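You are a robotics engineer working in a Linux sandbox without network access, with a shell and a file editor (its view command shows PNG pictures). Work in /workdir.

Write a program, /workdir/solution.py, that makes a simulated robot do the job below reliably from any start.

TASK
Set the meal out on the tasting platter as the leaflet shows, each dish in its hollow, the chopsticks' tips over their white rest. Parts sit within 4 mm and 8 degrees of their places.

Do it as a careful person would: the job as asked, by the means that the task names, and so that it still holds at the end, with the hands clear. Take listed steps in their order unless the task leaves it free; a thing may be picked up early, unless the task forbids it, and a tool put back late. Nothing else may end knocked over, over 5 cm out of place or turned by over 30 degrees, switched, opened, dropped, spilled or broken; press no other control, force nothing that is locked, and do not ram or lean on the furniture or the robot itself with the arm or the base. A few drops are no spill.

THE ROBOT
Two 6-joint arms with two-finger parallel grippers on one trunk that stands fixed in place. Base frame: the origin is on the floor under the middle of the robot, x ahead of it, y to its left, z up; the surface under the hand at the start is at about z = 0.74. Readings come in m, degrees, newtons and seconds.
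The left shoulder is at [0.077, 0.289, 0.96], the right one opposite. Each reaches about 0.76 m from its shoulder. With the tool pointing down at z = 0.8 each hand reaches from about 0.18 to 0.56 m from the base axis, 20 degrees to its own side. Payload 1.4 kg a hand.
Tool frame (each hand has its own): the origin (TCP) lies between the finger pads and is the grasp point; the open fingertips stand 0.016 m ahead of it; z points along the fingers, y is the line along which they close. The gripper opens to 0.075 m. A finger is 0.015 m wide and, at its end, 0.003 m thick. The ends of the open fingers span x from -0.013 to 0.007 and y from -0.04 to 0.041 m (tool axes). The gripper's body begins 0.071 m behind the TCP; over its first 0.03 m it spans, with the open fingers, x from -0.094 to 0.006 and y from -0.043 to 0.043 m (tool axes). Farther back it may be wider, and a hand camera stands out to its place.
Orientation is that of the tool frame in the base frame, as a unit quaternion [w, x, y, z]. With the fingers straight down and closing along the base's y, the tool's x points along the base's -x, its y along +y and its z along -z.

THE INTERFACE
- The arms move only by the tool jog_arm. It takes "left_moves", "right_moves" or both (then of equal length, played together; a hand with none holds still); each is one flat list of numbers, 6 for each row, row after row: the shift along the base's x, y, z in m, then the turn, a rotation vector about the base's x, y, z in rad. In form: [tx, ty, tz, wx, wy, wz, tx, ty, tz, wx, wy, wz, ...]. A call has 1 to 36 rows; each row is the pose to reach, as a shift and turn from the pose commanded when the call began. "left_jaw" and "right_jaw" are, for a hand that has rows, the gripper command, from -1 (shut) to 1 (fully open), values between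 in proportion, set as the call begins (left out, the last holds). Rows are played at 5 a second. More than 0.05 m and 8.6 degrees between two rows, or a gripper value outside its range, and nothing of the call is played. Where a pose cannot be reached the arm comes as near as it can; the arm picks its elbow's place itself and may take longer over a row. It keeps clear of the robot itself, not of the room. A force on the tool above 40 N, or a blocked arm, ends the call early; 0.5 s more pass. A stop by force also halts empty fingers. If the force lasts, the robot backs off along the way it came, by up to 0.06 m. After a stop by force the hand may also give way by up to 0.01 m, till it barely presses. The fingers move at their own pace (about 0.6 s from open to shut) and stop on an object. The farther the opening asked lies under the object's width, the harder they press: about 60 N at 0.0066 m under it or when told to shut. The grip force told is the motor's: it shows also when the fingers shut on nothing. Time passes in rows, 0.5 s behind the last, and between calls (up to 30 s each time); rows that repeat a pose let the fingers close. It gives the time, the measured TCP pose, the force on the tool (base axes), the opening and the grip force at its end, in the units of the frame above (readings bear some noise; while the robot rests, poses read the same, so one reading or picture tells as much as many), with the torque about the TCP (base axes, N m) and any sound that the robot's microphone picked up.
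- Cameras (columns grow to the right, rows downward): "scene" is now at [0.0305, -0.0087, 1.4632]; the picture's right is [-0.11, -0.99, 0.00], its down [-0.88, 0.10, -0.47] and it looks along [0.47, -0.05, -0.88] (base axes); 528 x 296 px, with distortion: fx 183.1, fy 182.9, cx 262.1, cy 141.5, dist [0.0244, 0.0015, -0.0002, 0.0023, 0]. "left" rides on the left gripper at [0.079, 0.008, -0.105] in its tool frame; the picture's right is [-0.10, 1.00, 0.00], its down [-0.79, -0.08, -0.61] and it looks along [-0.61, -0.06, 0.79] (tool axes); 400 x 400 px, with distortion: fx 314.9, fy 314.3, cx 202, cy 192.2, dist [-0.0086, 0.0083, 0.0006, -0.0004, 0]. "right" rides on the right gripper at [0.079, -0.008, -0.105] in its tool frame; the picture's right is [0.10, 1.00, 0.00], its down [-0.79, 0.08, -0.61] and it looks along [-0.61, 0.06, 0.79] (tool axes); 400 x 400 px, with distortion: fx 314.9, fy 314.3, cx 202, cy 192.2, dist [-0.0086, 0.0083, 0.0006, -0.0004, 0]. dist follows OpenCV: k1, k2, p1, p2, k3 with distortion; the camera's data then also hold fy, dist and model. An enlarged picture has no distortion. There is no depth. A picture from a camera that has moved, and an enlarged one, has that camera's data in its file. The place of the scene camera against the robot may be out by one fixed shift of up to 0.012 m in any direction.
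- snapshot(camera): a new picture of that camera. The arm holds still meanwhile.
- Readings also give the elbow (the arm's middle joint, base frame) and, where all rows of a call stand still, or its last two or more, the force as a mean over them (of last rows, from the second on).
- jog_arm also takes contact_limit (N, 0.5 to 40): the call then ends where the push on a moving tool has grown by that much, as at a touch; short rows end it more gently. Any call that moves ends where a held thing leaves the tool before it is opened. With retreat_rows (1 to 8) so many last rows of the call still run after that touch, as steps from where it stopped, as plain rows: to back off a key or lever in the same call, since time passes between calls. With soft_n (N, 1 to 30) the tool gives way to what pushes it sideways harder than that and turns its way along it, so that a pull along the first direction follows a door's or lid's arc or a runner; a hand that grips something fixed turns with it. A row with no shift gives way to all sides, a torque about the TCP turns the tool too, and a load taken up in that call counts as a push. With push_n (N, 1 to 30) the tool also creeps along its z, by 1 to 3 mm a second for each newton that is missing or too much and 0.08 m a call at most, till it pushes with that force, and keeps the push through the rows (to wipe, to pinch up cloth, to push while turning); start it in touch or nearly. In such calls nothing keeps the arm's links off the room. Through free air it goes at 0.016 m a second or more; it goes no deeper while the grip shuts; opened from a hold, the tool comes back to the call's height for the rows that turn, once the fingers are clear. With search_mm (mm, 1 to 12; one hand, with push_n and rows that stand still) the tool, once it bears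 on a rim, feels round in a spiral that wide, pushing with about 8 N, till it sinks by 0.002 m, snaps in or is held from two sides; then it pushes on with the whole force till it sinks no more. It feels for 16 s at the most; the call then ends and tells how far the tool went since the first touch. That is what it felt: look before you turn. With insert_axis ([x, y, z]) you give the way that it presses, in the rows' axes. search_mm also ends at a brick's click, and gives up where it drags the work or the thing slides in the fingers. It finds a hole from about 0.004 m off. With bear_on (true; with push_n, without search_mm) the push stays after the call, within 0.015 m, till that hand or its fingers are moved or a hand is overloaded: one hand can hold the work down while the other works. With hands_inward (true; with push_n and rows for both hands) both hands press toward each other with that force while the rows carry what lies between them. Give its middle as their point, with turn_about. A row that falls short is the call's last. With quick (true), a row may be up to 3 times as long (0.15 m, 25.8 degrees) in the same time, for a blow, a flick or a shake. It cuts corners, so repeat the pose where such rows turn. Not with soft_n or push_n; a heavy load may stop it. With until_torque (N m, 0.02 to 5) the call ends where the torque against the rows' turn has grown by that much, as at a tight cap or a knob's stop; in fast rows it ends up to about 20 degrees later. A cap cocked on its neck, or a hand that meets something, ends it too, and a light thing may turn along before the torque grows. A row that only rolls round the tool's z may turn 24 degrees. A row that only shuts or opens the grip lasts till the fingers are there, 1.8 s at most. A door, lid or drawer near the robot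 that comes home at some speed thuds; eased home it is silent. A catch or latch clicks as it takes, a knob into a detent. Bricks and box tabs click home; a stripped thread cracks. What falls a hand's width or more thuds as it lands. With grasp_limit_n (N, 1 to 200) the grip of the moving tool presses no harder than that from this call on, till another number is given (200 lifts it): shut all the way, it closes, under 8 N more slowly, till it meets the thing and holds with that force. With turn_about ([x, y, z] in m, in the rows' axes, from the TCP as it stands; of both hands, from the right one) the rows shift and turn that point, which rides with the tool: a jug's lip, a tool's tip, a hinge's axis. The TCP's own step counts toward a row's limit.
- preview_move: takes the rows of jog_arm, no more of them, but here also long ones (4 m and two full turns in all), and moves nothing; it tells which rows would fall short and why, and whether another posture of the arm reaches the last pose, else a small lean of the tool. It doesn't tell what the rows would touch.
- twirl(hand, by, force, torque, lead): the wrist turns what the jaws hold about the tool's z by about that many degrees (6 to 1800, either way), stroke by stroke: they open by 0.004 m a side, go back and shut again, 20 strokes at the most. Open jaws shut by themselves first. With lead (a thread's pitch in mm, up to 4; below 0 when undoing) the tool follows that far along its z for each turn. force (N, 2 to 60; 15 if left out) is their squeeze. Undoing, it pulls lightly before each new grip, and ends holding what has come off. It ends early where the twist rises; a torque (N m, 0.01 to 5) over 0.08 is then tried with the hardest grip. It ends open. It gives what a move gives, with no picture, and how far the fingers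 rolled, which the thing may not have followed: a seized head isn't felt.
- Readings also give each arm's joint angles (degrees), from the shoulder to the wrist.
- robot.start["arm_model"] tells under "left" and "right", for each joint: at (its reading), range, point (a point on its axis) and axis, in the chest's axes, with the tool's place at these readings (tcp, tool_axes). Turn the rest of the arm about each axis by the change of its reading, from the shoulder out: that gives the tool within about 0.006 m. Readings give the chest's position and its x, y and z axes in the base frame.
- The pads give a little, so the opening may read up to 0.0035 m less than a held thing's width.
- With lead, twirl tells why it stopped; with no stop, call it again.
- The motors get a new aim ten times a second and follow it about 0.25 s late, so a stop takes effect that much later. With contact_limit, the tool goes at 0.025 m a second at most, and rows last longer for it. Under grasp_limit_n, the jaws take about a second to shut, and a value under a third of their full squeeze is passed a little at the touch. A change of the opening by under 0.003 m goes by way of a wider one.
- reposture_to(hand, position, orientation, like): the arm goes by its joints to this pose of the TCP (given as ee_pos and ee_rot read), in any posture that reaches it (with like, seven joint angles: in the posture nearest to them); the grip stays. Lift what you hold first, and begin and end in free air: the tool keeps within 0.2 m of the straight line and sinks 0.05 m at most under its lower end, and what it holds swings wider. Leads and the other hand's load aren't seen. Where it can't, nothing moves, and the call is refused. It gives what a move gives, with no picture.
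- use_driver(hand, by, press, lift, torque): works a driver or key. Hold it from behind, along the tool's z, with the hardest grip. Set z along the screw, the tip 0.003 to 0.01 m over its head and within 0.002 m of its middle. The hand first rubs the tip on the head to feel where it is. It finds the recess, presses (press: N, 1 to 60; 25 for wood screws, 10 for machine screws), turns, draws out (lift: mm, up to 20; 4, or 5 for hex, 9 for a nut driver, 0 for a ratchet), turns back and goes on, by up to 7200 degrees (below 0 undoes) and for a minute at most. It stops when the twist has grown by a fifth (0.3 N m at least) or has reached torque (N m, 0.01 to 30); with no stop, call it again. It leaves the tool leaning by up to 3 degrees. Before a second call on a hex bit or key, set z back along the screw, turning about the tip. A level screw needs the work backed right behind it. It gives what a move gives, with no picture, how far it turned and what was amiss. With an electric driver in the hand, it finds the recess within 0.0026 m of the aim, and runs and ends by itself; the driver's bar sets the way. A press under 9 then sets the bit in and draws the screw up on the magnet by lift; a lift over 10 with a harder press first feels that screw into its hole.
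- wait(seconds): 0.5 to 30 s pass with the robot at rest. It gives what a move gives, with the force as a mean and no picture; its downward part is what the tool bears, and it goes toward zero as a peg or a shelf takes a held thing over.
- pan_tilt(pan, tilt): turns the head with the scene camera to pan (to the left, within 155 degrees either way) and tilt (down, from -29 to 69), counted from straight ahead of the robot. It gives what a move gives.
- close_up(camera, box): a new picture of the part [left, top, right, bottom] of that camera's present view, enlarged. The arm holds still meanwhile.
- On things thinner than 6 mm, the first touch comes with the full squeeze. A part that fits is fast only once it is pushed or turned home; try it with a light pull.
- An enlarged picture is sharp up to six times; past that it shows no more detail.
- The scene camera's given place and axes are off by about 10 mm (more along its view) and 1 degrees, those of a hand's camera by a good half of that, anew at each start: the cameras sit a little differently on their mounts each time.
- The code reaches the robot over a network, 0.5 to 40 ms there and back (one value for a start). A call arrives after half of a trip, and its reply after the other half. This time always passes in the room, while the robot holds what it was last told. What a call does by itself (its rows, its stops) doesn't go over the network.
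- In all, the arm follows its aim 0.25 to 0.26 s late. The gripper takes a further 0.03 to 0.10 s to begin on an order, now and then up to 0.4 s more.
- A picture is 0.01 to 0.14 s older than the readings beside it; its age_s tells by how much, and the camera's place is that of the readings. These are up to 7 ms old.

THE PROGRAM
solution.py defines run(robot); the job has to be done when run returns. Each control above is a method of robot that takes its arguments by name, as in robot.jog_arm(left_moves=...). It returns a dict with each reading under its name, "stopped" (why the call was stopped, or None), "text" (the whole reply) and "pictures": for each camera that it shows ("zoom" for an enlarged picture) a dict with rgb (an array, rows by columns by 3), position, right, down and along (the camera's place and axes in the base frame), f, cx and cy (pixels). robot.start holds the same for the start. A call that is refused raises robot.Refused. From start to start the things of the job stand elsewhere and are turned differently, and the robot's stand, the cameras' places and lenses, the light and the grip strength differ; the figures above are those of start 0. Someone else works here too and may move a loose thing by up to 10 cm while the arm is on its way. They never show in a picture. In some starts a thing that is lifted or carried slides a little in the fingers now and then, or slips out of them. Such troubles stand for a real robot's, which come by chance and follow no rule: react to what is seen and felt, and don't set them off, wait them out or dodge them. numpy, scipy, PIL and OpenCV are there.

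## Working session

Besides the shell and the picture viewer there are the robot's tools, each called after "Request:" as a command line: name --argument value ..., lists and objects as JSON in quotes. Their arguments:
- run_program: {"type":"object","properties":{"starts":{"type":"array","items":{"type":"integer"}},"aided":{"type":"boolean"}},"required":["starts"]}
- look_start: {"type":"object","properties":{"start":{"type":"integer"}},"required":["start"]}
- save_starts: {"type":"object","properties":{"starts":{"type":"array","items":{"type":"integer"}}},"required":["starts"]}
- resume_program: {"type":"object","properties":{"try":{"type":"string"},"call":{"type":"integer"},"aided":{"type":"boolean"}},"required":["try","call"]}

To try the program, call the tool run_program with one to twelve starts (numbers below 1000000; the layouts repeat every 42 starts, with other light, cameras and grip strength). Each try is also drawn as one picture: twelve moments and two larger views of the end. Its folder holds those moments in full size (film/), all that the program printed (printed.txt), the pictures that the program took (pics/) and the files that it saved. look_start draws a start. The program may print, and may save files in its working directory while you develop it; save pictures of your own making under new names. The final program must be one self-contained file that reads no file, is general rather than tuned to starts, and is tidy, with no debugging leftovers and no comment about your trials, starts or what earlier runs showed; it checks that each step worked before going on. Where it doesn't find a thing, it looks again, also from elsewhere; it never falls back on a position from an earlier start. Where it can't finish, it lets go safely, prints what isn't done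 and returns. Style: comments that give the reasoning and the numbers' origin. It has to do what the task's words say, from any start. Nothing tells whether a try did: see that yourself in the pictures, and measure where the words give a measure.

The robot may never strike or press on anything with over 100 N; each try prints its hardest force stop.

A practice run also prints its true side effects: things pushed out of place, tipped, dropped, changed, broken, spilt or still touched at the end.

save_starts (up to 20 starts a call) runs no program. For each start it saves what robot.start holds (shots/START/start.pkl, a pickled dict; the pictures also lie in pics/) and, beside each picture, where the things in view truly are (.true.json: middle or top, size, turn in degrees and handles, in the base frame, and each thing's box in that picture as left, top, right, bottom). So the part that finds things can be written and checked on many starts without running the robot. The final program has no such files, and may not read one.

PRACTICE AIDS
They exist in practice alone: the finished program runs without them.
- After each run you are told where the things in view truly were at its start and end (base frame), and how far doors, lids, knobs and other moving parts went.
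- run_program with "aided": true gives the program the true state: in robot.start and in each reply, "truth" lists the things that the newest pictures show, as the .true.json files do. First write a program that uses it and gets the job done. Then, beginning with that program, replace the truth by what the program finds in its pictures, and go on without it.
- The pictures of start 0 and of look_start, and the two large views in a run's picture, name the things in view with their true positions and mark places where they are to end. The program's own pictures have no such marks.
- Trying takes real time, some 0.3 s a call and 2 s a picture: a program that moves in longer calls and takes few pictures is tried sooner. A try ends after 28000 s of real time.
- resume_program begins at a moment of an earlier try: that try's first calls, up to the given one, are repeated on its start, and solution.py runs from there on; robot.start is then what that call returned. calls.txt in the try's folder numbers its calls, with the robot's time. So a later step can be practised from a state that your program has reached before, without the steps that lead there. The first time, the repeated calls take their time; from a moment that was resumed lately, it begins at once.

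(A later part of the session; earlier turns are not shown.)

```bash
cd /workdir; cat src/60_eyes.py src/70_things.py
```

```text
# ---------------------------------------------------------------- looking

HEAD_PAN, HEAD_TILT = 0.0, 55.0           # the whole table is in view
# The point of a fingertip that is outermost in the hand camera's picture, from the inner face.
TIP_APEX = np.array([5.4, 1.6, 16.0]) * MM
CELL = 4 * MM
PLAN = np.stack(np.broadcast_arrays(np.arange(0.16, 0.92, CELL)[:, None], np.arange(-0.72, 0.76, CELL), TABLE), -1)


def best_match(plan, yaws, template):
    """The pose on the table at which a template, a function of x and y, best matches a plan."""
    cells = np.stack(np.meshgrid(*[np.arange(-62, 63) * CELL] * 2, indexing="ij"), -1)
    matches = np.array([cv2.filter2D(np.float32(plan), -1, np.float32(template(*np.moveaxis(cells @ T[:2, :2], -1, 0))),
                                     borderType=cv2.BORDER_CONSTANT) for T in turn("z", yaws)])
    k, i, j = np.unravel_index(matches.argmax(), matches.shape)
    return upright(*PLAN[i, j], yaws[k])


class Eyes:
    """Takes pictures, gives them their true poses, and feeds the calibration."""

    def __init__(self, robot, calibration, arms):
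        self.robot, self.cal, self.arms = robot, calibration, arms
        self.gains = {name: np.ones(3) for name in ("scene", *SIDE)}
        self.head = None                  # the scene camera's pose and lens as they are read

    def camera(self, name, x=None):
        if name == "scene":
            return self.head.pose @ twist(self.cal.part("scene", x))
        arm = self.arms[name]
        return self.cal.tool(name, arm.q, arm.slack, x) @ self.cal.mount(name, x)

    def aim_head(self):
        self.robot.pan_tilt(pan=HEAD_PAN, tilt=HEAD_TILT)
        data = self.robot.snapshot(camera="scene")["pictures"]["scene"]
        pose = shift(*data["position"])
        pose[:3, :3] = Rotation.from_matrix(np.c_[data["right"], data["down"], data["along"]]).as_matrix()
        self.head = Picture(data, pose, np.ones(3))
        spots = np.array([(x, y, TABLE) for x in np.arange(0.3, 0.75, 0.02) for y in np.arange(-0.5, 0.5, 0.02)])
        self.white_balance("scene", self.head, spots, np.ones(3))

    def white_balance(self, name, picture, spots, colour):
        """Most of these spots have that colour."""
        pixels = picture.project(spots)
        pixels = pixels[picture.inside(pixels)]
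        pixels = pixels[sample(picture.hidden, pixels[None], cv2.INTER_NEAREST)[0] == 0]
        seen = sample(picture.raw, pixels[None])[0]
        gains = colour / np.median(seen / (seen.mean(1, keepdims=True) + 1), 0)
        self.gains[name] = gains / gains.mean()
        picture.balance(self.gains[name])

    def balance_on_wood(self, picture):
        spots = np.array([(x, y, PLATTER_TOP) for x in np.arange(-0.15, 0.16, 0.01) for y in np.arange(-0.1, 0.11, 0.01)])
        self.white_balance(picture.name, picture, apply(self.cal.platter(), spots), WOOD)

    def take(self, name, box=None):
        if box is None:
            data = self.robot.snapshot(camera=name)["pictures"][name]
        else:
            data = self.robot.close_up(camera=name, box=[int(v) for v in box])["pictures"]["zoom"]
        picture = Picture(data, self.camera(name), self.gains[name])
        picture.name = name
        if name != "scene":
            for body in self.arms[name].fingers():
                picture.hide(apply(self.arms[name].pose, body))
        return picture

    def zoom(self, points):
        """A close-up from the scene camera that holds all these points."""
        self.head.pose, read = self.camera("scene"), self.head.pose
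        pixels = self.head.project(points)
        self.head.pose = read
        low, high = np.floor(pixels.min(0)), np.ceil(pixels.max(0))
        return self.take("scene", [*np.clip(low, 0, self.head.size - 12), *np.clip(high, 12, self.head.size)])

    def panorama(self):
        """The whole table, sharper than one picture shows it: six close-ups pieced together, each
        brought to the overview's exposure."""
        overview, focal = self.take("scene"), 620.0
        corners = apply(inv(overview.pose), np.array([(x, y, TABLE) for x in (0.16, 0.95) for y in (-0.72, 0.72)]))
        corners = focal * corners[:, :2] / corners[:, 2:]
        low, high = corners.min(0), corners.max(0)
        rays = np.stack(np.broadcast_arrays(*np.meshgrid(*map(np.arange, low, high)), focal), -1) / focal
        points = apply(overview.pose, rays)
        coarse = sample(overview.raw, overview.project(points))
        rgb = coarse.copy()
        for xs in ((0.42, 0.8), (0.17, 0.47)):
            for ys in ((0.62, 0.1), (-0.1, -0.66), (0.27, -0.27)):
                part = self.zoom(np.array([(x, y, z) for x in xs for y in ys for z in (TABLE, TABLE + 0.04)]))
                pixels = part.project(points)
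                inside = part.inside(pixels, 2)
                fine = sample(part.raw, pixels)[inside]
                rgb[inside] = fine * np.median(coarse[inside] / (fine + 1))
        picture = Picture({"rgb": rgb, "f": focal, "cx": -low[0], "cy": -low[1]}, overview.pose, self.gains["scene"])
        picture.name = "scene"
        return picture

    def fit_platter(self, picture, hunt=False):
        """Fit the platter in a picture, which then gets its pose from it."""
        def seen(x):
            return inv(self.camera(picture.name, x)) @ self.cal.platter(x)
        pose = picture.pose @ seen(self.cal.x)
        picture.hide(apply(pose, WOODEN_REST))
        doubt, starts = self.cal.doubt(seen), [pose]
        if hunt:
            rough = Fit(PLATTER_OUTLINE, [picture], pose, doubt, reaches=(40, 20, 10, 5))
            starts = [search(PLATTER, picture, pose, doubt), rough.pose,
                      search(PLATTER, picture, rough.pose, 4 * rough.covariance)]
        fit = max((Fit(PLATTER, [picture], pose, doubt, start=start) for start in starts), key=lambda f: f.share)
        fit.good = (fit.hits[fit.kind == Platter.HOLLOW].sum() >= 12 and fit.share > 0.55
                    or not hunt and fit.hits.sum() >= 25 and fit.share > 0.8)
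        if fit.good:
            relative = inv(picture.pose) @ fit.pose
            self.cal.learn_pose(seen, relative, fit.covariance)
            picture.pose = self.cal.platter() @ inv(relative)
        return fit

    def find_platter(self):
        """The largest patch of wood in the overview; its hollows tell which way round it lies."""
        overview = self.take("scene")
        warmth = sample(overview.colour, overview.project(PLAN + (0, 0, PLATTER_TOP)))[..., 1]

        def slab(x, y):
            outside = np.maximum(np.abs(x) - PLATTER_HALF[0], np.abs(y) - PLATTER_HALF[1])
            return np.where(outside < 0, 1, -1.0 * (outside < 0.02))

        pose = best_match(np.clip((warmth - 0.06) / 0.12, 0, 1), np.arange(-180, 0, 3) * DEG, slab)
        picture = self.zoom(apply(pose, box_corners(0.21, 0.15, 0, PLATTER_TOP)))
        doubt = spread(15 * MM, 15 * MM, 15 * MM, 1.5 * DEG, 1.5 * DEG, 3 * DEG)
        pose = Fit(PLATTER_OUTLINE, [picture], pose, doubt, reaches=(25, 15, 8, 4)).pose
        fit = max((Fit(PLATTER, [picture], way, doubt) for way in (pose, pose @ turn("z", np.pi))),
                  key=lambda f: f.share)
        self.cal.put_platter(fit.pose, 0.03)
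        return self.fit_platter(picture, hunt=True)

    def fit_fingertips(self, picture):
        """Seen against the platter, the two black fingertips fix the camera's place on the hand."""
        side = picture.name
        tips = np.array([TIP_APEX * (1, sign, 1) + (0, sign * self.arms[side].opening / 2, 0) for sign in (-1, 1)])

        def rays(x):
            d = apply(inv(self.cal.mount(side, x)), tips)
            return (d[..., :2] / d[..., 2:]).reshape(*d.shape[:-2], 4)

        red = cv2.GaussianBlur(picture.raw[..., 0], (0, 0), 0.6)
        found = []
        for u, v in np.round(rays(self.cal.x).reshape(2, 2) * picture.focal + picture.centre).astype(int):
            left, top = max(u - 50, 0), max(v - 50, 0)
            patch = red[top:v + 70, left:u + 50]
            dark = patch < np.percentile(patch, (5, 65)) @ (0.62, 0.38)
            # The opening rubs out the hollows' dark lines; the tip's last pixels are grown back.
            core = cv2.morphologyEx(np.uint8(dark), cv2.MORPH_OPEN, cv2.getStructuringElement(cv2.MORPH_ELLIPSE, (5, 5)))
            _, labels, stats, _ = cv2.connectedComponentsWithStats(core)
            if len(stats) < 2:
                return False
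            finger = cv2.dilate(np.uint8(labels == 1 + stats[1:, cv2.CC_STAT_AREA].argmax()), np.ones((3, 3)))
            rows, columns = np.nonzero(finger & dark)
            end = rows <= rows.min() + 2
            if rows.min() == 0 or np.ptp(columns[end]) > 9 or np.ptp(columns[rows <= rows.min() + 10]) > 22:
                return False
            found.append((left + columns[end].mean(), top + rows.min() - 0.8))
        found = ((np.array(found) - picture.centre) / picture.focal).ravel()
        return self.cal.learn_values(rays, found, 0.7 / picture.focal[0])
# ---------------------------------------------------------------- the things
# A thing's frame lies in the middle of its underside. A chopstick's x runs from tip to butt.

class Kind:
    """Measures of a thing, and the ways to take it and to put it down."""

    def __init__(self, name, halves, height, turns, tip_height, closings=(0,), offsets=(0,), pitches=(),
                 leans=(0,), skews=(0,), tips=(0,)):
        self.name, self.halves, self.height = name, halves, height
        self.round = len(halves) == 1
        self.half_x, self.half_y = halves[0], halves[-1]
        rim = contour(halves, 8 * MM)[0]
        self.hull = np.r_[rim, rim + (0, 0, height)]
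        # Holds: the tool's pose on the thing, with the fingertips tip_height over its underside.
        forms = np.array([(closing, offset, pitch, lean) for closing in closings for offset in offsets
                          for pitch in (0, 10, 20, 28, 35, 40, 44, 48, 51, *pitches) for lean in leans], float)
        yaw, offset, pitch, lean = (forms * (DEG, MM, DEG, DEG)).T
        self.rise = height - tip_height + 6 * MM          # takes the fingertips clear of its top
        level = (tip_height + 8 * MM * np.cos(pitch) + 7.5 * MM * np.abs(np.sin(pitch))
                 + self.half_y * np.abs(np.sin(lean)))
        self.holds = shift(offset, 0, level) @ pointing(yaw, pitch, lean) @ shift(*-PAD_MIDDLE)
        self.hold_costs = (pitch / (42 * DEG)) ** 2 + (lean / (10 * DEG)) ** 2 + np.abs(offset - offset[0]) / 0.1
        # Where reach is short, a thing is taken askew, and the pads set it straight; or it is put
        # down tipped about its length, and settles. A chopstick does not mind how it is rolled.
        self.turns = turn("z", np.arange(turns) * 2 * np.pi / turns)
        slim = height < 0.01
        self.pick_ways = self.ways(tips if slim else (0,), skews, 25)
        self.put_ways = self.ways(tips, (0,), 25 if slim else 6)

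    def ways(self, tips, skews, scale):
        """Turns of the thing that a hold may be applied to, with their costs."""
        tip, skew = np.array([(tip, skew) for tip in tips for skew in skews], float).T
        middle = shift(z=self.height / 2 if self.height < 0.01 else 0)
        odd = middle @ turn("z", skew * DEG) @ turn("x", tip * DEG) @ inv(middle)
        costs = (tip / scale) ** 2 + 2 * (skew / 15) ** 2
        return (self.turns[:, None] @ odd).reshape(-1, 4, 4), np.tile(costs, len(self.turns))

    def width(self, hold):
        """The thing's extent between the pads."""
        return np.ptp(self.hull @ hold[..., :3, 1, None], axis=-2)[..., 0]


def either_way(*values):
    return (0, *values, *-np.array(values))


PAD_MIDDLE = np.array([-2, 0, 8]) * MM    # in the tool frame
SUSHI = {name: Kind(name + " sushi", (0.019,), 0.025, 24, 0.011) for name in ("nori", "cucumber", "sesame")}
LASAGNE = Kind("lasagne", (0.027, 0.027), 0.036, 4, 0.014, skews=either_way(12))
POT = Kind("sauce pot", (0.0275,), 0.033, 24, 0.014)
COOKIE = Kind("cookie", (0.0285,), 0.034, 24, 0.014)
ROLL = Kind("summer roll", (0.046, 0.021), 0.036, 2, 0.010, offsets=either_way(16), pitches=(-15, -30),
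            leans=either_way(6, 11), skews=either_way(15, 30), tips=either_way(4, 8))
REST = Kind("white rest", (0.008, 0.026), 0.022, 2, 0.009, closings=(90, 0), pitches=(-15, -30), tips=either_way(4))
STICK = Kind("chopstick", (0.105, 0.003), 0.006, 1, -0.004, closings=(0, 180), offsets=(15, -5, 35),
             pitches=(-15, -30, -40), tips=either_way(10, 20, 30))
STICK_SEAT = 0.037                        # a chopstick's underside over the table, on the rests
STICK_GAP = 0.024                         # between the rests' two grooves

# The leaflet's steps 2 to 8: for each the kinds and their places on the platter.
SUSHI_ORDER = ("nori", "cucumber", "sesame", "sesame", "nori", "cucumber")


def in_hollow(kind, name):
    return kind, shift(*HOLLOWS[name][:2], HOLLOW_FLOOR)


STEPS = [[in_hollow(LASAGNE, "lasagne"), in_hollow(POT, "pot")],
         [in_hollow(COOKIE, "cookie"), in_hollow(ROLL, "roll")],
         *[[in_hollow(kind, f"sushi{i}") for i, there in enumerate(SUSHI_ORDER) if there == name]
           for name, kind in SUSHI.items()],
         [in_hollow(REST, "rest")],
         [(STICK, shift(0, REST_ROW + side * STICK_GAP / 2, STICK_SEAT)) for side in (1, -1)]]


class Thing:
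    def __init__(self, kind, pose):
        self.kind, self.pose = kind, pose
        self.place = None                 # its place on the platter, once it is there

    @property
    def hull(self):
        return apply(self.pose, self.kind.hull)

    @property
    def block(self):
        kind = self.kind
        return block(self.pose, kind.half_x, kind.half_y, self.hull[:, 2].max(), kind.half_x * kind.round)


def block(pose, half_x, half_y, top, corner=0.0):
    """An obstacle: an upright box with rounded corners that reaches from the table to top."""
    return np.array([pose[0, 3], pose[1, 3], yaw_of(pose), half_x, half_y, top, corner])


def clearance(points, blocks):
    """For each set of points the least distance to the table and the blocks, below 0 inside."""
    least = points[..., 2].min(-1) - TABLE
    low, high = points.reshape(-1, 3).min(0) - 0.03, points.reshape(-1, 3).max(0) + 0.03
    for x, y, yaw, half_x, half_y, top, corner in blocks:
        reach = np.hypot(half_x, half_y)
        if top < low[2] or (low[:2] > (x + reach, y + reach)).any() or (high[:2] < (x - reach, y - reach)).any():
            continue
        d = np.abs((points[..., :2] - (x, y)) @ turn("z", yaw)[:2, :2]) - (half_x - corner, half_y - corner)
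        aside = np.hypot(*np.moveaxis(np.maximum(d, 0), -1, 0)) + np.minimum(d.max(-1), 0) - corner
        above = points[..., 2] - top
        distance = np.where((aside > 0) & (above > 0), np.hypot(aside, above), np.maximum(aside, above))
        least = np.minimum(least, distance.min(-1))
    return least
```

```bash
cd /workdir; cat src/75_planner.py src/80_sight.py src/90_job.py
```

```text
# ---------------------------------------------------------------- planning

def hand_points():
    """Points on the hand's surface in the tool frame, and how far each moves with the opening."""
    z = np.array([16, 10, 3, -5, -14, -26, -40, -55, -70]) * MM
    x0, x1, thick = (np.interp(-z, -FINGER[:, 0], column) for column in FINGER[:, 1:].T)
    finger = np.array([(x, y, z[i]) for i in range(len(z)) for x in np.linspace(x0[i], x1[i], 3 + i // 3)
                       for y in ((0, thick[i]) if i < 4 else (thick[i],))])
    body = np.array([(x, y, z) for x in (-0.094, -0.06, -0.025, 0.008) for y in (-0.05, 0, 0.05) for z in (-0.07, -0.1)])
    wrist = np.concatenate([0.042 * ring(6) + (-TCP_OFFSET, 0, z) for z in (-0.14, -0.19, -0.25)])
    # The camera is a cube of 22 mm behind its lens, on a stalk; it sits 8 mm off to either side.
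    camera = np.concatenate([apply(camera_mount(side), box_corners(0.011, 0.011, -0.026, -0.004)) for side in SIDE])
    stalk = np.array([(x, 0, -0.11) for x in (0.03, 0.055)])
    rigid = np.concatenate([body, wrist, camera, stalk])
    points = np.concatenate([finger, finger * (1, -1, 1), rigid])
    return points, np.outer(np.r_[np.full(len(finger), 0.5), np.full(len(finger), -0.5), np.zeros(len(rigid))], (0, 1, 0))


HAND_POINTS, HAND_SPREAD = hand_points()
TRAY_RIM = 0.011
LIFT = 0.045                              # the hand comes and goes upright over this height


def hand_at(poses, opening):
    return apply(poses, HAND_POINTS + HAND_SPREAD * np.asarray(opening)[..., None, None])


def opening_for(kind, hold, taking):
    """Wide enough to go over a thing whose place is known to some millimetres, or to let it go."""
    spare = 0.016 if taking and kind is not STICK else 0.012 if taking else 0.009
    return np.minimum(kind.width(hold) + spare, FULL_OPENING)


class Planner:
    """Rates tool poses by reach and by room, and chooses arms and holds."""

    def __init__(self, calibration, world):
        self.cal, self.world = calibration, world

    def rate(self, side, poses, openings, blocks):
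        """The cost of working at each pose; infinite where it is out of reach or there is no room."""
        shape, poses = poses.shape[:-2], poses.reshape(-1, 4, 4)
        openings = np.broadcast_to(openings, shape).ravel()
        q = self.cal.joints(side, poses)
        margin = np.minimum(joint_margin(q), joint_margin(self.cal.joints(side, shift(z=LIFT) @ poses)))
        costs, ok = np.full(len(poses), np.inf), margin > 0
        if ok.any():
            room = clearance(hand_at(poses[ok], openings[ok]), blocks)
            cost = 3 * np.clip(1 - room / (9 * MM), 0, 1) ** 2 + 1.5 * np.clip(1 - margin[ok] / (14 * DEG), 0, 1) ** 2
            costs[ok] = np.where(room > 1.5 * MM, cost + 0.1 * (q[ok, 5] / (60 * DEG)) ** 2, np.inf)
        return costs.reshape(shape)

    def picks(self, side, thing, pose):
        """For each of the kind's holds, the best way to take the thing at this pose: costs and holds."""
        kind = thing.kind
        ways, way_costs = kind.pick_ways
        holds = ways @ kind.holds[:, None]
        costs = self.rate(side, pose @ holds, opening_for(kind, holds, True), self.world.blocks(thing))
        costs += way_costs + kind.hold_costs[:, None]
        best = np.arange(len(holds)), costs.argmin(1)
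        return costs[best], holds[best]

    def puts(self, side, thing, holds, goal, any_yaw=False, near=None):
        """For each hold, the best way to put the thing down at the goal: costs and its poses."""
        kind = thing.kind
        ways, way_costs = kind.put_ways
        if any_yaw and not kind.round:
            ways, way_costs = turn("z", np.arange(24) * 15 * DEG), np.zeros(24)
        poses = goal @ ways @ holds[:, None]
        costs = self.rate(side, poses, opening_for(kind, holds, False)[:, None], self.world.blocks(thing))
        # The flatter the camera looks over the platter, the less well it measures.
        costs += way_costs + (0 if any_yaw else 1) * ((np.pi - tilt_of(poses)) / (30 * DEG)) ** 2
        if near is not None:
            costs += np.linalg.norm((poses - near)[..., :3, :3], axis=(-2, -1))
        return costs.min(1), goal @ ways[costs.argmin(1)]

    def direct(self, thing, pose, goal, sides=tuple(SIDE)):
        """The cheapest way to bring a thing from a pose to its goal with one hold: cost, arm, hold."""
        best = (np.inf, None, None)
        for side in sides:
            costs, holds = self.picks(side, thing, pose)
            ok = np.isfinite(costs)
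            if ok.any():
                costs[ok] += self.puts(side, thing, holds[ok], goal)[0]
                if costs.min() < best[0]:
                    best = (costs.min(), side, holds[costs.argmin()])
        return best

    def relay(self, side, thing, hold, goal, spots):
        """A spot to set a held thing down from where it can be taken anew: cost and its pose there."""
        best, tried = (np.inf, None), 0
        for spot in spots:
            cost, pose = (value[0] for value in self.puts(side, thing, hold[None], spot, any_yaw=True))
            if np.isfinite(cost) and not self.world.crowded(thing, pose):
                cost += self.direct(thing, pose, goal)[0]
                best, tried = min(best, (cost, pose), key=lambda option: option[0]), tried + 1
                if best[0] < 1.5 or tried == 12:
                    break
        return best

    def choose(self, thing, goal):
        """The arm and hold to take a thing with: straight to its goal, or else by way of a relay."""
        best = self.direct(thing, thing.pose, goal)
        if best[0] > RELAY_COST + 1:
            spots = self.world.spots(thing, goal)
            for side in SIDE:
                costs, holds = self.picks(side, thing, thing.pose)
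                for i in np.argsort(costs)[:2]:
                    if costs[i] + RELAY_COST < best[0]:
                        cost = costs[i] + RELAY_COST + self.relay(side, thing, holds[i], goal, spots)[0]
                        best = min(best, (cost, side, holds[i]), key=lambda option: option[0])
        return best


RELAY_COST = 2.5


class World:
    """What stands on the table."""

    def __init__(self, calibration):
        self.cal, self.things, self.fixtures = calibration, [], []
        self.free_spots = np.zeros((0, 3))

    def blocks(self, but=None):
        platter = self.cal.platter()
        blocks = [block(platter, *PLATTER_HALF, TABLE + PLATTER_TOP),
                  block(platter @ shift(WOODEN_REST_X, REST_ROW), 0.008, 0.026, TABLE + WOODEN_REST_TOP)]
        return blocks + self.fixtures + [thing.block for thing in self.things if thing is not but]

    def crowded(self, thing, pose):
        hull = apply(pose, thing.kind.hull)
        return clearance(hull + (0, 0, 0.012), self.blocks(thing)[1:]) < 0.011

    def spots(self, thing, goal):
        """Level places to set a thing down for a while, those nearest to a handy one first."""
        r = thing.kind.half_y if thing.kind is STICK else max(thing.kind.halves)
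        flats = np.array([(x, y, PLATTER_TOP) for x in (-0.145, -0.115, -0.085, 0.015, 0.125, 0.145) for y in (-0.084,)])
        spots = np.concatenate([apply(self.cal.platter(), flats), self.free_spots])
        handy = (goal[:3, 3] + (0.35, goal[1, 3], TABLE)) / 2
        return shift(*spots[np.argsort(np.linalg.norm(spots - handy, axis=1))].T)


# ---------------------------------------------------------------- finding things

class Sight:
    """Keeps the world up to date with what the cameras show."""

    def __init__(self, eyes, world):
        self.eyes, self.world, self.cal = eyes, world, eyes.cal

    def map_table(self, picture):
        """The leaflet, the wall to the left, and the spots where the table is bare."""
        plan = sample(picture.colour, picture.project(PLAN))
        light, warmth, green = np.moveaxis(plan, -1, 0)
        grey = (np.abs(warmth) < 0.06) & (np.abs(green) < 0.05)
        level = np.median(light[grey & (np.abs(PLAN[..., 1]) < 0.5) & (PLAN[..., 0] < 0.7)])
        bare = cv2.distanceTransform(np.uint8(grey & (np.abs(light - level) < 0.4)), cv2.DIST_L2, 5) * CELL
        platter = self.cal.platter()[:3, 3]
        # The leaflet's foot is a line, 0.42 m long, with white paper behind it and the table before.
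        behind = np.abs(PLAN[..., :2] - platter[:2] - (0.21, 0)).max(-1) < 0.3
        leaflet = best_match(np.clip((light - level - 0.3) / 0.4, 0, 1) * behind, np.arange(-24, 25, 2) * DEG,
                             lambda x, y: (np.abs(x) < 0.02) * np.where((x > 0) & (np.abs(y) < 0.21), 1, -1.0 * (np.abs(y) < 0.24)))
        self.world.fixtures = [block(leaflet @ shift(0.1), 0.1, 0.21, TABLE + 0.08),
                               block(leaflet @ shift(0.115), 0.085, 0.21, TABLE + 0.3)]
        # The wall is 0.1 m from the table's left edge, and the forearm reaches 0.04 m beyond the wrist.
        edge = np.median([PLAN[0, row > 0.01, 1].max(initial=0) for row in bare[(PLAN[:, 0, 0] > 0.3) & (PLAN[:, 0, 0] < 0.7)]])
        edge = np.clip(edge + 0.01, platter[1] + 0.58, platter[1] + 0.7)
        self.world.fixtures.append(block(shift(0.5, edge + 0.15), 1.0, 0.1, 2.0))
        near = (np.abs(PLAN[..., 1] - platter[1]) < 0.45) & (PLAN[..., 0] < 0.62)
        self.world.free_spots = PLAN[::8, ::8][((bare > 0.04) & near)[::8, ::8]]
        self.level = level
        return leaflet, edge
# ---------------------------------------------------------------- the job

GRIP_FORCE = 12.0                         # ample for 100 g, and gentle on food
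# Views of the platter that turn every joint: yaw from the bearing, pitch, lean, distance.
CALIBRATION_VIEWS = [(0, 0, 0, 0.33), (-45, 0, 0, 0.28), (45, 0, 0, 0.28), (0, 25, 0, 0.30),
                     (0, 0, 20, 0.26), (0, 0, -20, 0.26), (-75, 0, 0, 0.24), (75, 0, 0, 0.24), (0, 35, 0, 0.2)]


def parked(side):
    """Out of the scene camera's way and the other arm's; on the left, short of the wall."""
    bearing = {"left": 42, "right": -65}[side] * DEG
    return shift(*shoulder(side)) @ turn("z", bearing) @ shift(0.21, 0, 0.045) @ pointing(0, 8 * DEG)


def raised(pose, height):
    return shift(z=height) @ pose


def stand_off(grasp):
    """From here the hand camera shows the whole thing ahead of the fingertips."""
    return raised(grasp @ shift(z=-0.05), 0.02)


class Job:
    def __init__(self, robot):
        self.cal = Calibration()
        self.arms = {side: Arm(robot, side, self.cal) for side in SIDE}
        self.eyes = Eyes(robot, self.cal, self.arms)
        self.world = World(self.cal)
        self.planner = Planner(self.cal, self.world)
        self.sight = Sight(self.eyes, self.world)

    # ------------------------------------------------ getting about

    def travel(self, arm, pose, thing=None, hold=None):
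        """Up as far as the things on the way call for, round the shoulder, and down to the pose."""
        points = HAND_POINTS + HAND_SPREAD * arm.opening
        if thing:
            points = np.r_[points, apply(inv(hold), thing.kind.hull)]
        blocks, here = self.world.blocks(thing), arm.pose
        enough = (4 if np.linalg.norm(arm.miss(pose)[:2]) < 0.03 else 12) * MM
        best = (-np.inf,)
        for z in np.arange(min(here[2, 3], pose[2, 3]), 1.01, 0.01):
            start, end = (raised(T, max(z - T[2, 3], 0)) for T in (here, pose))
            for inward in (0, 0.04, 0.08):
                way = self.cal.tool(arm.side, arm.joints(arc(arm.side, start, end, inward)), arm.slack)
                room = min(clearance(apply(way, points), blocks).min(), enough)
                if room > best[0] + 0.5 * MM:
                    best = room, start, end, inward
            if best[0] > enough - MM:
                break
        room, start, end, inward = best
        if room < 0:
            raise Trouble(f"the {arm.side} hand has no free way")
        if start[2, 3] > here[2, 3] + 2 * MM:
            arm.line(start)
        arm.swing(end, 0.13 if thing else 0.2, inward)
        if end[2, 3] > pose[2, 3] + 2 * MM:
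            arm.line(pose, 0.06)

    def park(self, *sides):
        for side in sides:
            arm = self.arms[side]
            if np.linalg.norm(arm.miss(parked(side))) > 0.05:
                self.travel(arm, parked(side))

    def use(self, side):
        self.park(*(other for other in SIDE if other != side))
        return self.arms[side]

    # ------------------------------------------------ getting ready

    def calibration_view(self, side, yaw, pitch, lean, distance):
        """The view as asked, or else the most like it that the arm reaches with room to spare."""
        middle = self.cal.platter()[:3, 3] + (0, 0.03 * SIDE[side], PLATTER_TOP)
        bearing = bearing_of(side, middle)
        for nearer, steeper, share in [(0, 0, 1), (0.04, 0, 1), (0.04, 10, 1), (0.07, 10, 1), (0.07, 20, 1),
                                       (0.07, 20, 0.7), (0.1, 25, 0.7), (0.1, 30, 0.4)]:
            axes = pointing(bearing + share * yaw * DEG, (pitch + steeper) * DEG, lean * DEG)
            pose = viewing(side, middle - nearer * turn("z", bearing)[:3, 0], distance, axes)
            pose[2, 3] = max(pose[2, 3], TABLE + 0.11)
            if (joint_margin(self.cal.joints(side, pose)) > 0
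                    and clearance(hand_at(pose, FULL_OPENING), self.world.blocks()) > 0.025):
                return pose
        return None

    def calibrate(self, side):
        arm, seen, tips = self.use(side), 0, 0
        for view in CALIBRATION_VIEWS:
            pose = self.calibration_view(side, *view)
            if pose is None:
                continue
            self.travel(arm, pose)
            picture = self.eyes.take(side)
            if seen < 2:
                self.eyes.balance_on_wood(picture)
            tips += self.eyes.fit_fingertips(picture)
            seen += self.eyes.fit_platter(picture, hunt=seen < 5).good
        self.note("calibrated", side, seen, tips)

    # ------------------------------------------------ taking a thing

    def take(self, arm, thing, hold):
        """Returns the hold that the thing truly is in."""
        kind = thing.kind
        opening = opening_for(kind, hold, True)
        self.travel(arm, stand_off(thing.pose @ hold))
        self.sight.locate(thing, arm, 6 * MM)
        arm.jaw(opening, rows=1)
        self.travel(arm, raised(thing.pose @ hold, kind.rise))
        self.sight.locate(thing, arm, 2 * MM)
        grasp = thing.pose @ hold
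        if not np.isfinite(self.planner.rate(arm.side, grasp[None], opening, self.world.blocks(thing))[0]):
            self.note("tight grasp")
        if np.linalg.norm(arm.miss(grasp)[:2]) > 3 * MM:
            arm.line(raised(grasp, kind.rise), 0.04)
        arm.line(raised(grasp, 5 * MM), 0.04)
        for _ in range(3):
            arm.line(grasp, 0.02)
            self.note("at grasp", arm.miss(grasp) * 1e3)
            if abs(arm.miss(grasp)[2]) < 2.2 * MM:
                break
        if arm.miss(grasp)[2] > 5 * MM:
            raise Trouble(f"the fingers do not get down beside the {kind.name}")
        arm.jaw(0, rows=7, grasp_limit_n=GRIP_FORCE)
        self.note("grip", arm.opening, arm.reply[arm.side + "_grip_force"])
        hold = squared(kind, inv(thing.pose) @ arm.pose)
        if abs(arm.opening - 2 * min(kind.halves if kind is not REST else [kind.width(hold) / 2])) > 6 * MM:
            raise Trouble(f"the fingers did not close on the {kind.name}")
        arm.line(raised(arm.pose, 0.02), 0.04)
        return self.sight.in_hand(thing, arm, hold)

    # ------------------------------------------------ putting it down

    def put(self, arm, thing, hold, goal):
        """Set the held thing down at the goal, which is given on the platter."""
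        kind = thing.kind

        def target(near):
            cost, pose = self.planner.puts(arm.side, thing, hold[None], self.cal.platter() @ goal, False, near)
            if not np.isfinite(cost[0]):
                raise Trouble(f"the {kind.name} cannot be put down as it is held")
            return pose[0]

        pose = target(None)
        self.travel(arm, raised(pose @ hold, 0.015), thing, hold)
        for _ in range(4):
            hold = self.sight.in_hand(thing, arm, hold)
            pose = target(arm.pose)

            def miss():
                return (arm.pose @ inv(hold) - pose)[:3, 3]

            arm.line(raised(pose @ hold, 0.007), 0.02)
            self.note("over", miss() * 1e3)
            if np.linalg.norm(miss()[:2]) < 1.8 * MM:
                arm.line(raised(pose @ hold, -0.0015), 0.015, learn=False)
                self.note("down", miss() * 1e3)
                if miss()[2] > 1.0 * MM:
                    arm.line(raised(pose @ hold, -0.003), 0.015, learn=False)
                    self.note("down again", miss() * 1e3)
                if np.linalg.norm(miss()[:2]) < 2.2 * MM and miss()[2] < 2.0 * MM:
                    break
            arm.line(raised(pose @ hold, 0.015), 0.04)
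        else:
            arm.line(raised(pose @ hold, -0.001), 0.015, learn=False)
        thing.pose = self.cal.platter() @ goal @ nearest_turn(kind, inv(self.cal.platter() @ goal) @ pose)
        away = stand_off(arm.pose)
        self.let_go(arm, kind.rise + 0.005)
        self.travel(arm, away)

    def let_go(self, arm, rise):
        arm.jaw(min(arm.opening + 0.011, FULL_OPENING))
        arm.line(raised(arm.pose, rise), 0.04)
        arm.jaw(FULL_OPENING, rows=1)

    def move(self, thing, place):
        """Bring a thing to its place, or to where it can be taken better."""
        goal = self.cal.platter() @ place
        cost, side, hold = self.planner.choose(thing, goal)
        self.note("---", thing.kind.name, cost, side)
        if not np.isfinite(cost):
            raise Trouble(f"the {thing.kind.name} is out of reach")
        arm = self.use(side)
        hold = self.take(arm, thing, hold)
        direct = self.planner.puts(side, thing, hold[None], goal)[0][0]
        detour, spot = (np.inf, None) if direct < RELAY_COST + 0.5 else \
            self.planner.relay(side, thing, hold, goal, self.world.spots(thing, goal))
        if direct <= detour + RELAY_COST:
            self.put(arm, thing, hold, place)
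        else:
            self.note("relay", direct, detour, spot[:3, 3])
            self.put(arm, thing, hold, inv(self.cal.platter()) @ spot)
        self.sight.locate(thing, arm, 2 * MM)
        off, turned = self.offset(thing, place)
        self.note("put", off * 1e3, turned / DEG)

    def offset(self, thing, place):
        """How far a thing is from a place on the platter: the shift of its middle, and the turn."""
        error = inv(self.cal.platter() @ place) @ thing.pose
        error = error @ inv(nearest_turn(thing.kind, error))
        middle = np.array([0, 0, thing.kind.height / 2, 1])
        turned = untwist(error)[3:] * (thing.kind is not STICK, 1, not thing.kind.round)
        return (error @ middle - middle)[:3], np.linalg.norm(turned)

    def sits(self, thing, kind, place):
        if thing.kind is not kind:
            return False
        off, turned = self.offset(thing, place)
        return np.linalg.norm(off) < 2.8 * MM and turned < 5 * DEG

    def next_move(self):
        """The easiest move of the first step that is not done."""
        for step in STEPS:
            free = [thing for thing in self.world.things if not any(self.sits(thing, *part) for part in step)]
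            options = [(thing, place) for kind, place in step for thing in free if thing.kind is kind
                       if not any(self.sits(other, kind, place) for other in self.world.things)]
            # A thing that is nearly in a place has to be set right before another may go there.
            options = [option for option in options if np.linalg.norm(self.offset(*option)[0]) < 0.012] or options
            if options:
                return min(options, key=lambda o: self.planner.direct(o[0], o[0].pose, self.cal.platter() @ o[1])[0])
        return None

    def run(self):
        for side, arm in self.arms.items():
            arm.swing(parked(side))
        self.eyes.aim_head()
        self.eyes.find_platter()
        self.sight.survey()
        for side in ("left", "right"):
            self.calibrate(side)
        for _ in range(26):
            move = self.next_move()
            if move is None:
                break
            try:
                self.move(*move)
            except Trouble as trouble:
                self.note("TROUBLE", trouble)
                self.recover()
        self.park(*SIDE)


def nearest_turn(kind, pose):
    return kind.turns[np.abs(wrap(yaw_of(kind.turns) - yaw_of(pose))).argmin()]


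def squared(kind, hold):
    """The hold after the pads have centred the thing and turned a flat side toward them."""
    closing = hold[:2, 1]
    if not kind.round:
        hold = turn("z", -wrap(np.arctan2(closing[1], closing[0]), np.pi / 2)) @ hold
    closing = unit(hold[:3, 1] * (1, 1, 0))
    return shift(*-closing * (closing @ (hold @ (*PAD_MIDDLE, 1))[:3])) @ hold
```

```bash
cd /workdir; cat xrec.py x3.py x4.py show.sh plan_test.py dbg.py tile.py; ls runs runs/013_start0 shots | head -80
```

```text
import pickle
np.set_printoptions(precision=2,suppress=True,linewidth=200)
class Rec:
    """records every call"""
    def __init__(s,r): s.r=r; s.start=r.start; s.Refused=r.Refused; s.log=[]
    def __getattr__(s,n):
        def f(**k):
            o=getattr(s.r,n)(**k); s.log.append((n,k,o)); return o
        return f
NAMES={'nori':SUSHI['nori'],'cucumber':SUSHI['cucumber'],'sesame':SUSHI['sesame'],'lasagne':LASAGNE,'peanut':POT,'mint':ROLL,'small':COOKIE,'red':STICK}
def kind_of(t): return REST if t['name']=='chopstick rest' else NAMES.get(t['name'].split()[0]) if 'tray' not in t['name'] else None
LOG=open('log.txt','w'); DATA=[]
def note(*a): print(*[np.round(x,3) if isinstance(x,(float,np.ndarray)) else x for x in a],file=LOG,flush=True)
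class Sight(Sight):
    first=True
    def truth(s): return s.eyes.robot.log[-1][2].get('truth',[])
    def keep(s,tag,pic,thing=None,arm=None,guess=None,truth=None):
        data=dict(rgb=np.uint8(np.clip(np.round(pic.raw),0,255)),f=pic.focal[0],fy=pic.focal[1],cx=pic.centre[0],cy=pic.centre[1],dist=pic.distortion)
        DATA.append(dict(tag=tag,call=len(s.eyes.robot.log)-1,data=data,pose=pic.pose,name=pic.name,gains=s.eyes.gains[pic.name],kind=thing and thing.kind.name,guess=guess,tool=arm and arm.pose,opening=arm and arm.opening,truth=truth or s.truth(),platter=s.cal.platter(),scene=s.eyes.camera('scene')))
    def survey(s):
        pic=s.eyes.panorama(); T={(t['name'],tuple(t['centre'])):t for c in s.eyes.robot.log[-7:] for t in c[2].get('truth',[])}
        T=list(T.values()); w=s.world; pl=[t for t in T if t['name']=='tasting platter'][0]
        if s.first:
            s.cal.learn_values(lambda x:x[...,:2],np.array(pl['centre'][:2]),0.0004); pic.pose=s.eyes.camera('scene')
        s.keep('pano',pic,truth=T)
        L,edge=s.map_table(pic); note('leaflet',L[:2,3],yaw_of(L)/DEG,'edge',edge,[(t['centre'],t['yaw']) for t in T if t['name']=='leaflet'],len(w.free_spots))
        w.things=[Thing(kind_of(t),upright(*t['centre'][:2],t['centre'][2]-kind_of(t).height/2,t['yaw']*DEG)) for t in T if kind_of(t)]
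        if s.first:
            st=[t for t in w.things if t.kind is STICK]; H=st[0].pose.copy(); H[:3,3]=(st[0].pose[:3,3]+st[-1].pose[:3,3])/2; s.H=H@shift(0.015)
        w.fixtures+=[block(s.H@shift(x),0.008,0.026,TABLE+0.024) for x in(-.055,.055)]+[block(s.H,.065,.026,TABLE+.008)]
        note('tilted',[(t['name'],t['tilt']) for t in T if t['tilt']>2])
        s.first=False
    def true_pose(s,thing,guess):
        k=thing.kind; c=[t for t in s.truth() if kind_of(t) is k]
        if not c: raise Trouble('no truth')
        mid=(guess@[0,0,k.height/2,1])[:3]; t=min(c,key=lambda t:np.linalg.norm(t['centre']-mid))
        if np.linalg.norm(t['centre']-mid)>0.003 or t['tilt']>3: note('   truth-guess',(t['centre']-mid)*1e3,'yaw',wrap(t['yaw']*DEG-yaw_of(guess),2*np.pi/len(k.turns))/DEG,'tilt',t['tilt'])
        yaw=yaw_of(guess)+(0 if k.round else wrap(t['yaw']*DEG-yaw_of(guess),2*np.pi/len(k.turns)))
        return upright(*t['centre'][:2],t['centre'][2]-k.height/2+0.0005*(round(k.height*1e3)%2),yaw)
    def look(s,arm,held=None):
        pic=s.eyes.take(arm.side)
        for t in s.world.things: pic.hide(held[1] if held and t is held[0] else t.hull)
        f=s.eyes.fit_platter(pic)
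        if len(f.hits)>40 and not f.good: note('   platter',f.share,f.hits.sum())
        return pic
    def locate(s,thing,arm,sigma):
        pic=s.look(arm); s.keep('locate',pic,thing,arm,thing.pose); new=s.true_pose(thing,thing.pose)
        far=np.linalg.norm(new[:3,3]-thing.pose[:3,3])>0.02; thing.pose=new
        if far: raise Trouble('moved')
    def in_hand(s,thing,arm,hold):
        pic=s.look(arm,(thing,apply(arm.pose@inv(hold),thing.kind.hull))); guess=arm.pose@inv(hold); s.keep('held',pic,thing,arm,guess)
        new=s.true_pose(thing,guess); new[:3,:3]=guess[:3,:3]; new[:3,3]+=np.array([0,0,thing.kind.height/2])-guess[:3,2]*thing.kind.height/2
        return inv(new)@arm.pose
def recover(s):
    for a in s.arms.values():
        if a.pose[2,3]<0.9:
            s.sight.keep('trouble',s.eyes.take(a.side),None,a); s.let_go(a,0.04)
    s.park(*SIDE); s.sight.survey()
Job.note=staticmethod(note); Job.recover=recover
def run(robot):
    import traceback
    robot=Rec(robot); job=Job(robot)
    try: job.run(); job.sight.survey()
    except Exception: note(traceback.format_exc()); print(traceback.format_exc()[-300:])
    finally:
        for i,c in enumerate(robot.log):
            for line in c[2]['text'].split('\n'):
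                if any(w in line for w in('leant','stopped','sound','slid','heard')): note('CALL',i+1,line[:200])
        pickle.dump(DATA,open('data.pkl','wb'))
def run(robot):
    robot=Rec(robot); job=Job(robot); out=open('log.txt','w'); R=[]
    for side,arm in job.arms.items(): arm.swing(parked(side))
    for side,y,yaw,pitch in [('right',-0.23,0,0),('right',-0.23,20,0),('left',0.04,-96,0),('left',0.04,-96,-30),('left',0.12,-79,0)]:
        arm=job.arms[side]
        aims=np.array([shift(0.32,y,0.9)@pointing(yaw*DEG,pitch*DEG)]+[shift(x,y,0.77)@pointing(yaw*DEG,pitch*DEG) for x in np.arange(0.32,0.16,-0.01)])
        rows=np.c_[aims[:,:3,3]-arm.aim[:3,3],Rotation.from_matrix(aims[:,:3,:3]@arm.aim[:3,:3].T).as_rotvec()]
        r=robot.preview_move(**{side+'_moves':rows.ravel().tolist()})
        print(side,y,yaw,pitch,[k for k in r],r['text'][:900],'\n',file=out,flush=True)
    robot.pan_tilt(pan=0,tilt=69); robot.snapshot(camera='scene')
for d in runs/$1*; do echo "== $d"; grep -v -E "^(at grasp|over|down|grip|tilted \[\])" $d/log.txt | cut -c1-130 | tr '\n' '|' | sed 's/  */ /g; s/--- /\n/g; s/ sushi//g' | grep -E "${2:-.}"; done
import build,json,glob,time,sys
exec(build.core('75'))
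np.set_printoptions(precision=3,suppress=True,linewidth=220)
NAMES={'nori':SUSHI['nori'],'cucumber':SUSHI['cucumber'],'sesame':SUSHI['sesame'],'lasagne':LASAGNE,'peanut':POT,'mint':ROLL,'small':COOKIE,'red':STICK}
def load(st):
    T={}
    for f in glob.glob(f'shots/{st}/pics/*.true.json'):
        tr=json.load(open(f)); tr=tr if isinstance(tr,list) else tr.get('things',tr)
        for t in tr: T[t['name'],tuple(t['centre'])]=t
    return list(T.values())
def world_of(T):
    cal=Calibration(); pl=[t for t in T if 'platter' in t['name']][0]; cal.put_platter(upright(*pl['centre'][:2],0,pl['yaw']*DEG),1e-3); w=World(cal)
    for t in T:
        k=REST if t['name']=='chopstick rest' else NAMES.get(t['name'].split()[0]) if 'tray' not in t['name'] else None
        if k: w.things.append(Thing(k,upright(*t['centre'][:2],t['centre'][2]-k.height/2,t['yaw']*DEG)))
    s=[t for t in w.things if t.kind is STICK]; H=s[0].pose.copy(); H[:3,3]=(s[0].pose[:3,3]+s[-1].pose[:3,3])/2; H=H@shift(0.015)
    w.fixtures=[block(H@shift(x),0.008,0.026,TABLE+0.024) for x in(-.055,.055)]+[block(H,.065,.026,TABLE+.008),block(shift(pl['centre'][0]+.30,pl['centre'][1]),.08,.24,1.0)]
    return cal,w
def desc(side,T):
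    y,l,p=Rotation.from_matrix((T@turn('y',np.pi))[:3,:3]).as_euler('ZXY'); return f"({wrap(y-bearing_of(side,T[:3,3]))/DEG:.0f},p{-p/DEG:.0f},l{l/DEG:.0f})"
def simulate(st,T,show=2.0):
    cal,w=world_of(T); pl=Planner(cal,w); out=[]; t0=time.time()
    for step in STEPS:
        step=list(step)
        while step:
            opts=[(pl.direct(t,t.pose,cal.platter()@g)[0],i,j) for i,(k,g) in enumerate(step) for j,t in enumerate(w.things) if t.kind is k and t.place is None]
            if not opts: out.append('MISSING'); break
            _,i,j=min(opts); k,g=step.pop(i); t=w.things[j]; goal=cal.platter()@g
            c,side,hold=pl.choose(t,goal)
            if not np.isfinite(c): out.append(f'**{k.name[:6]} FAIL at {t.pose[:2,3]} pick {[pl.picks(s,t,t.pose)[0].min().round(1) for s in SIDE]}**')
            else:
                cp,pose=pl.puts(side,t,hold[None],goal); d=pl.direct(t,t.pose,goal)[0]
                if c>show: out.append(f'{k.name[:6]} {c:.1f}{side[0]} {desc(side,t.pose@hold)}'+(f'RELAY(d={d:.1f})' if c<d else desc(side,pose[0]@hold)))
            t.pose=goal; t.place=g
    print(st,'%.0fs'%(time.time()-t0),'; '.join(out))
if __name__=='__main__':
    for st in range(20): simulate(st,load(st),3)
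import numpy as np, cv2
from tile import tile
def draw_fit(fit, k=0, scale=2):
    e=fit.edges[k]; pic=e.picture
    im=cv2.resize(np.uint8(pic.raw),None,fx=scale,fy=scale,interpolation=cv2.INTER_CUBIC)
    n0=sum(len(x.local) for x in fit.edges[:k])
    P=pic.project(e.local@fit.pose[:3,:3].T+fit.pose[:3,3]) if False else e.pixels
    for p,h in zip(P,fit.hits[n0:]):
        cv2.circle(im,tuple(int(v) for v in np.round((p+0.5)*scale-0.5)),1,(0,255,0) if h else (255,0,255),-1)
    return im
def draw_pts(pic,pts,scale=2,im=None,col=(0,255,255)):
    if im is None: im=cv2.resize(np.uint8(pic.raw),None,fx=scale,fy=scale,interpolation=cv2.INTER_CUBIC)
    for p in pic.project(pts): cv2.circle(im,tuple(int(v) for v in np.round((np.clip(p,-9999,9999)+0.5)*scale-0.5)),1,col,-1)
    return im
def plot(series,size=(500,300),title=''):
    W,H=size; im=np.full((H,W,3),255,np.uint8)
    X=np.concatenate([s[0] for s in series]); Y=np.concatenate([s[1] for s in series])
    x0,x1,y0,y1=X.min(),X.max()+1e-9,Y.min(),Y.max()+1e-9
    cols=[(0,0,200),(200,0,0),(0,150,0),(200,120,0),(150,0,150),(0,150,150)]
    for k,(x,y) in enumerate(series):
        p=np.c_[(np.array(x)-x0)/(x1-x0)*(W-20)+10,H-10-(np.array(y)-y0)/(y1-y0)*(H-35)].astype(np.int32)
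        cv2.polylines(im,[p],False,cols[k%6],1)
        for q in p: cv2.circle(im,tuple(int(v) for v in q),2,cols[k%6],-1)
    cv2.putText(im,f'{title} x {x0:.2f}..{x1:.2f} y {y0:.2f}..{y1:.2f}',(5,15),0,0.45,(0,0,0),1); cv2.rectangle(im,(0,0),(W-1,H-1),(128,128,128))
    return im
import sys, cv2, numpy as np
def tile(files, out, cols=2, scale=1.0):
    ims=[cv2.imread(f) if isinstance(f,str) else (np.ascontiguousarray(f[...,::-1]) if f.ndim==3 else f) for f in files]
    ims=[cv2.resize(i,None,fx=scale,fy=scale,interpolation=cv2.INTER_CUBIC if scale>1 else cv2.INTER_AREA) if scale!=1 else i for i in ims]
    h=max(i.shape[0] for i in ims); w=max(i.shape[1] for i in ims)
    rows=(len(ims)+cols-1)//cols
    o=np.zeros((rows*h,cols*w,3),np.uint8)
    for k,i in enumerate(ims):
        if i.ndim==2: i=cv2.cvtColor(i,cv2.COLOR_GRAY2BGR)
        o[(k//cols)*h:(k//cols)*h+i.shape[0],(k%cols)*w:(k%cols)*w+i.shape[1]]=i
    cv2.imwrite(out,o)
if __name__=="__main__":
    tile(sys.argv[4:],sys.argv[1],int(sys.argv[2]),float(sys.argv[3]))
runs:
002_start1
003_start0
004_start1
004_start2
004_start3
004_start9
005_start0
005_start3
006_start0
006_start3
007_start1
008_start1
009_start1
010_start1
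011_start13
011_start2
011_start4
011_start9
012_start4
013_start0
013_start15
013_start3
013_start4
013_start5
013_start6
013_start7
013_start8
014_start5

runs/013_start0:
calls.txt
data.pkl
film
film.png
log.txt
pics
printed.txt
solution.py

shots:
0
1
10
11
12
13
14
15
16
17
18
19
2
3
4
5
6
7
8
9
```

View /workdir/start0/pics/000_scene.png

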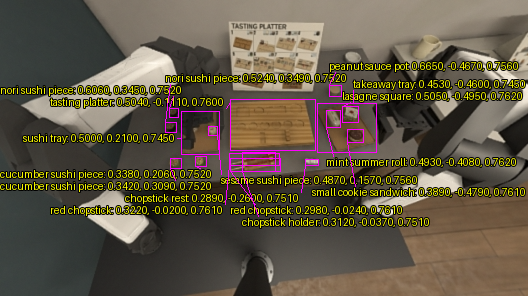

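```bash
cd /workdir; ls -lt my | head -70; ls pics runs/002_start1/pics runs/003_start0/pics | head -60; cat shots/0/pics/*scene*.true.json | head -c 2500
```

```text
total 553020
-rw-r--r-- 1 agent agent   1175739 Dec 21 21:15 a.png
-rw-r--r-- 1 agent agent   2546824 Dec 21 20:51 b.png
-rw-r--r-- 1 agent agent    109378 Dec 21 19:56 meas.pkl
-rw-r--r-- 1 agent agent       329 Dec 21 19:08 g.pkl
-rw-r--r-- 1 agent agent 280725632 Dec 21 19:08 cams2.pkl
-rw-r--r-- 1 agent agent 280725520 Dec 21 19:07 cams.pkl
-rw-r--r-- 1 agent agent    985592 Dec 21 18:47 c.png
pics:

runs/002_start1/pics:
000_left.json
000_left.png
000_right.json
000_right.png
000_scene.json
000_scene.png

runs/003_start0/pics:
000_left.json
000_left.png
000_right.json
000_right.png
000_scene.json
000_scene.png
001_zoom.json
001_zoom.png
002_zoom.json
002_zoom.png
003_zoom.json
003_zoom.png
004_zoom.json
004_zoom.png
005_zoom.json
005_zoom.png
006_zoom.json
006_zoom.png
007_zoom.json
007_zoom.png
008_zoom.json
008_zoom.png
009_zoom.json
009_zoom.png
{"time_s": 0.0, "things": [{"name": "tasting platter", "centre": [0.504, -0.111, 0.76], "size": [0.37, 0.25, 0.041], "yaw": -92.0, "tilt": 0, "foot_top_z": [0.74, 0.781], "box": [230, 99, 315, 150]}, {"name": "nori sushi piece", "centre": [0.606, 0.345, 0.752], "size": [0.038, 0.038, 0.025], "yaw": -150.0, "tilt": 0, "foot_top_z": [0.74, 0.765], "box": [169, 108, 178, 117]}, {"name": "cucumber sushi piece", "centre": [0.338, 0.206, 0.752], "size": [0.038, 0.038, 0.025], "yaw": -47.0, "tilt": 0, "foot_top_z": [0.74, 0.765], "box": [195, 156, 206, 166]}, {"name": "sesame sushi piece", "centre": [0.487, 0.157, 0.756], "size": [0.038, 0.038, 0.025], "yaw": 106.0, "tilt": 0, "foot_top_z": [0.744, 0.769], "box": [208, 126, 217, 135]}, {"name": "nori sushi piece",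 "centre": [0.524, 0.349, 0.752], "size": [0.038, 0.038, 0.025], "yaw": -137.0, "tilt": 0, "foot_top_z": [0.74, 0.765], "box": [165, 122, 176, 132]}, {"name": "cucumber sushi piece", "centre": [0.342, 0.309, 0.752], "size": [0.038, 0.038, 0.025], "yaw": 32.0, "tilt": 0, "foot_top_z": [0.74, 0.765], "box": [170, 158, 181, 168]}, {"name": "lasagne square", "centre": [0.505, -0.495, 0.762], "size": [0.054, 0.054, 0.036], "yaw": -120.0, "tilt": 0, "foot_top_z": [0.744, 0.78], "box": [342, 106, 358, 122]}, {"name": "peanut sauce pot", "centre": [0.665, -0.467, 0.756], "size": [0.055, 0.055, 0.033], "yaw": 123.0, "tilt": 0, "foot_top_z": [0.74, 0.773], "box": [329, 85, 341, 96]}, {"name": "mint summer roll", "centre": [0.493, -0.408, 0.762], "size": [0.092, 0.042, 0.036], "yaw": 9.0, "tilt": 0, "foot_top_z": [0.744, 0.78], "box": [326, 110, 340, 127]}, {"name": "small cookie sandwich", "centre": [0.389, -0.479, 0.761], "size": [0.057, 0.057, 0.034], "yaw": 122.0, "tilt": 0, "foot_top_z": [0.744, 0.778], "box": [347, 129, 363, 142]}, {"name": "chopstick rest", "centre": [0.289, -0.26, 0.751], "size": [0.016, 0.052, 0.022], "yaw": 171.0, "tilt": 0, "foot_top_z": [0.74, 0.762], "box": [305, 159, 318, 165]}, {"name": "red chopstick", "centre": [0.298, -0.024, 0.761], "size": [0.21, 0.006, 0.006], "yaw": -83.0, "tilt": 0, "foot_top_z": [0.758, 0.764], "box": [230, 158, 280, 171]}, {"name": "red chopstick", "centre": [0.322, -0.02, 0.761], "size": [0.21, 0.006, 0.006], "yaw": -83.0, "tilt": 0, "foot_top_z": [0.758, 0.764], "box": [229, 153, 279, 165]}, {"name": "chopstick holder", "centre": [0.312, -0.037, 0.751], "size": [0.13, 0.052, 0.022], "yaw": -83.0, "tilt": 0, "foot_top_z": [0.74, 0.762], "box": [242, 152, 2
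```

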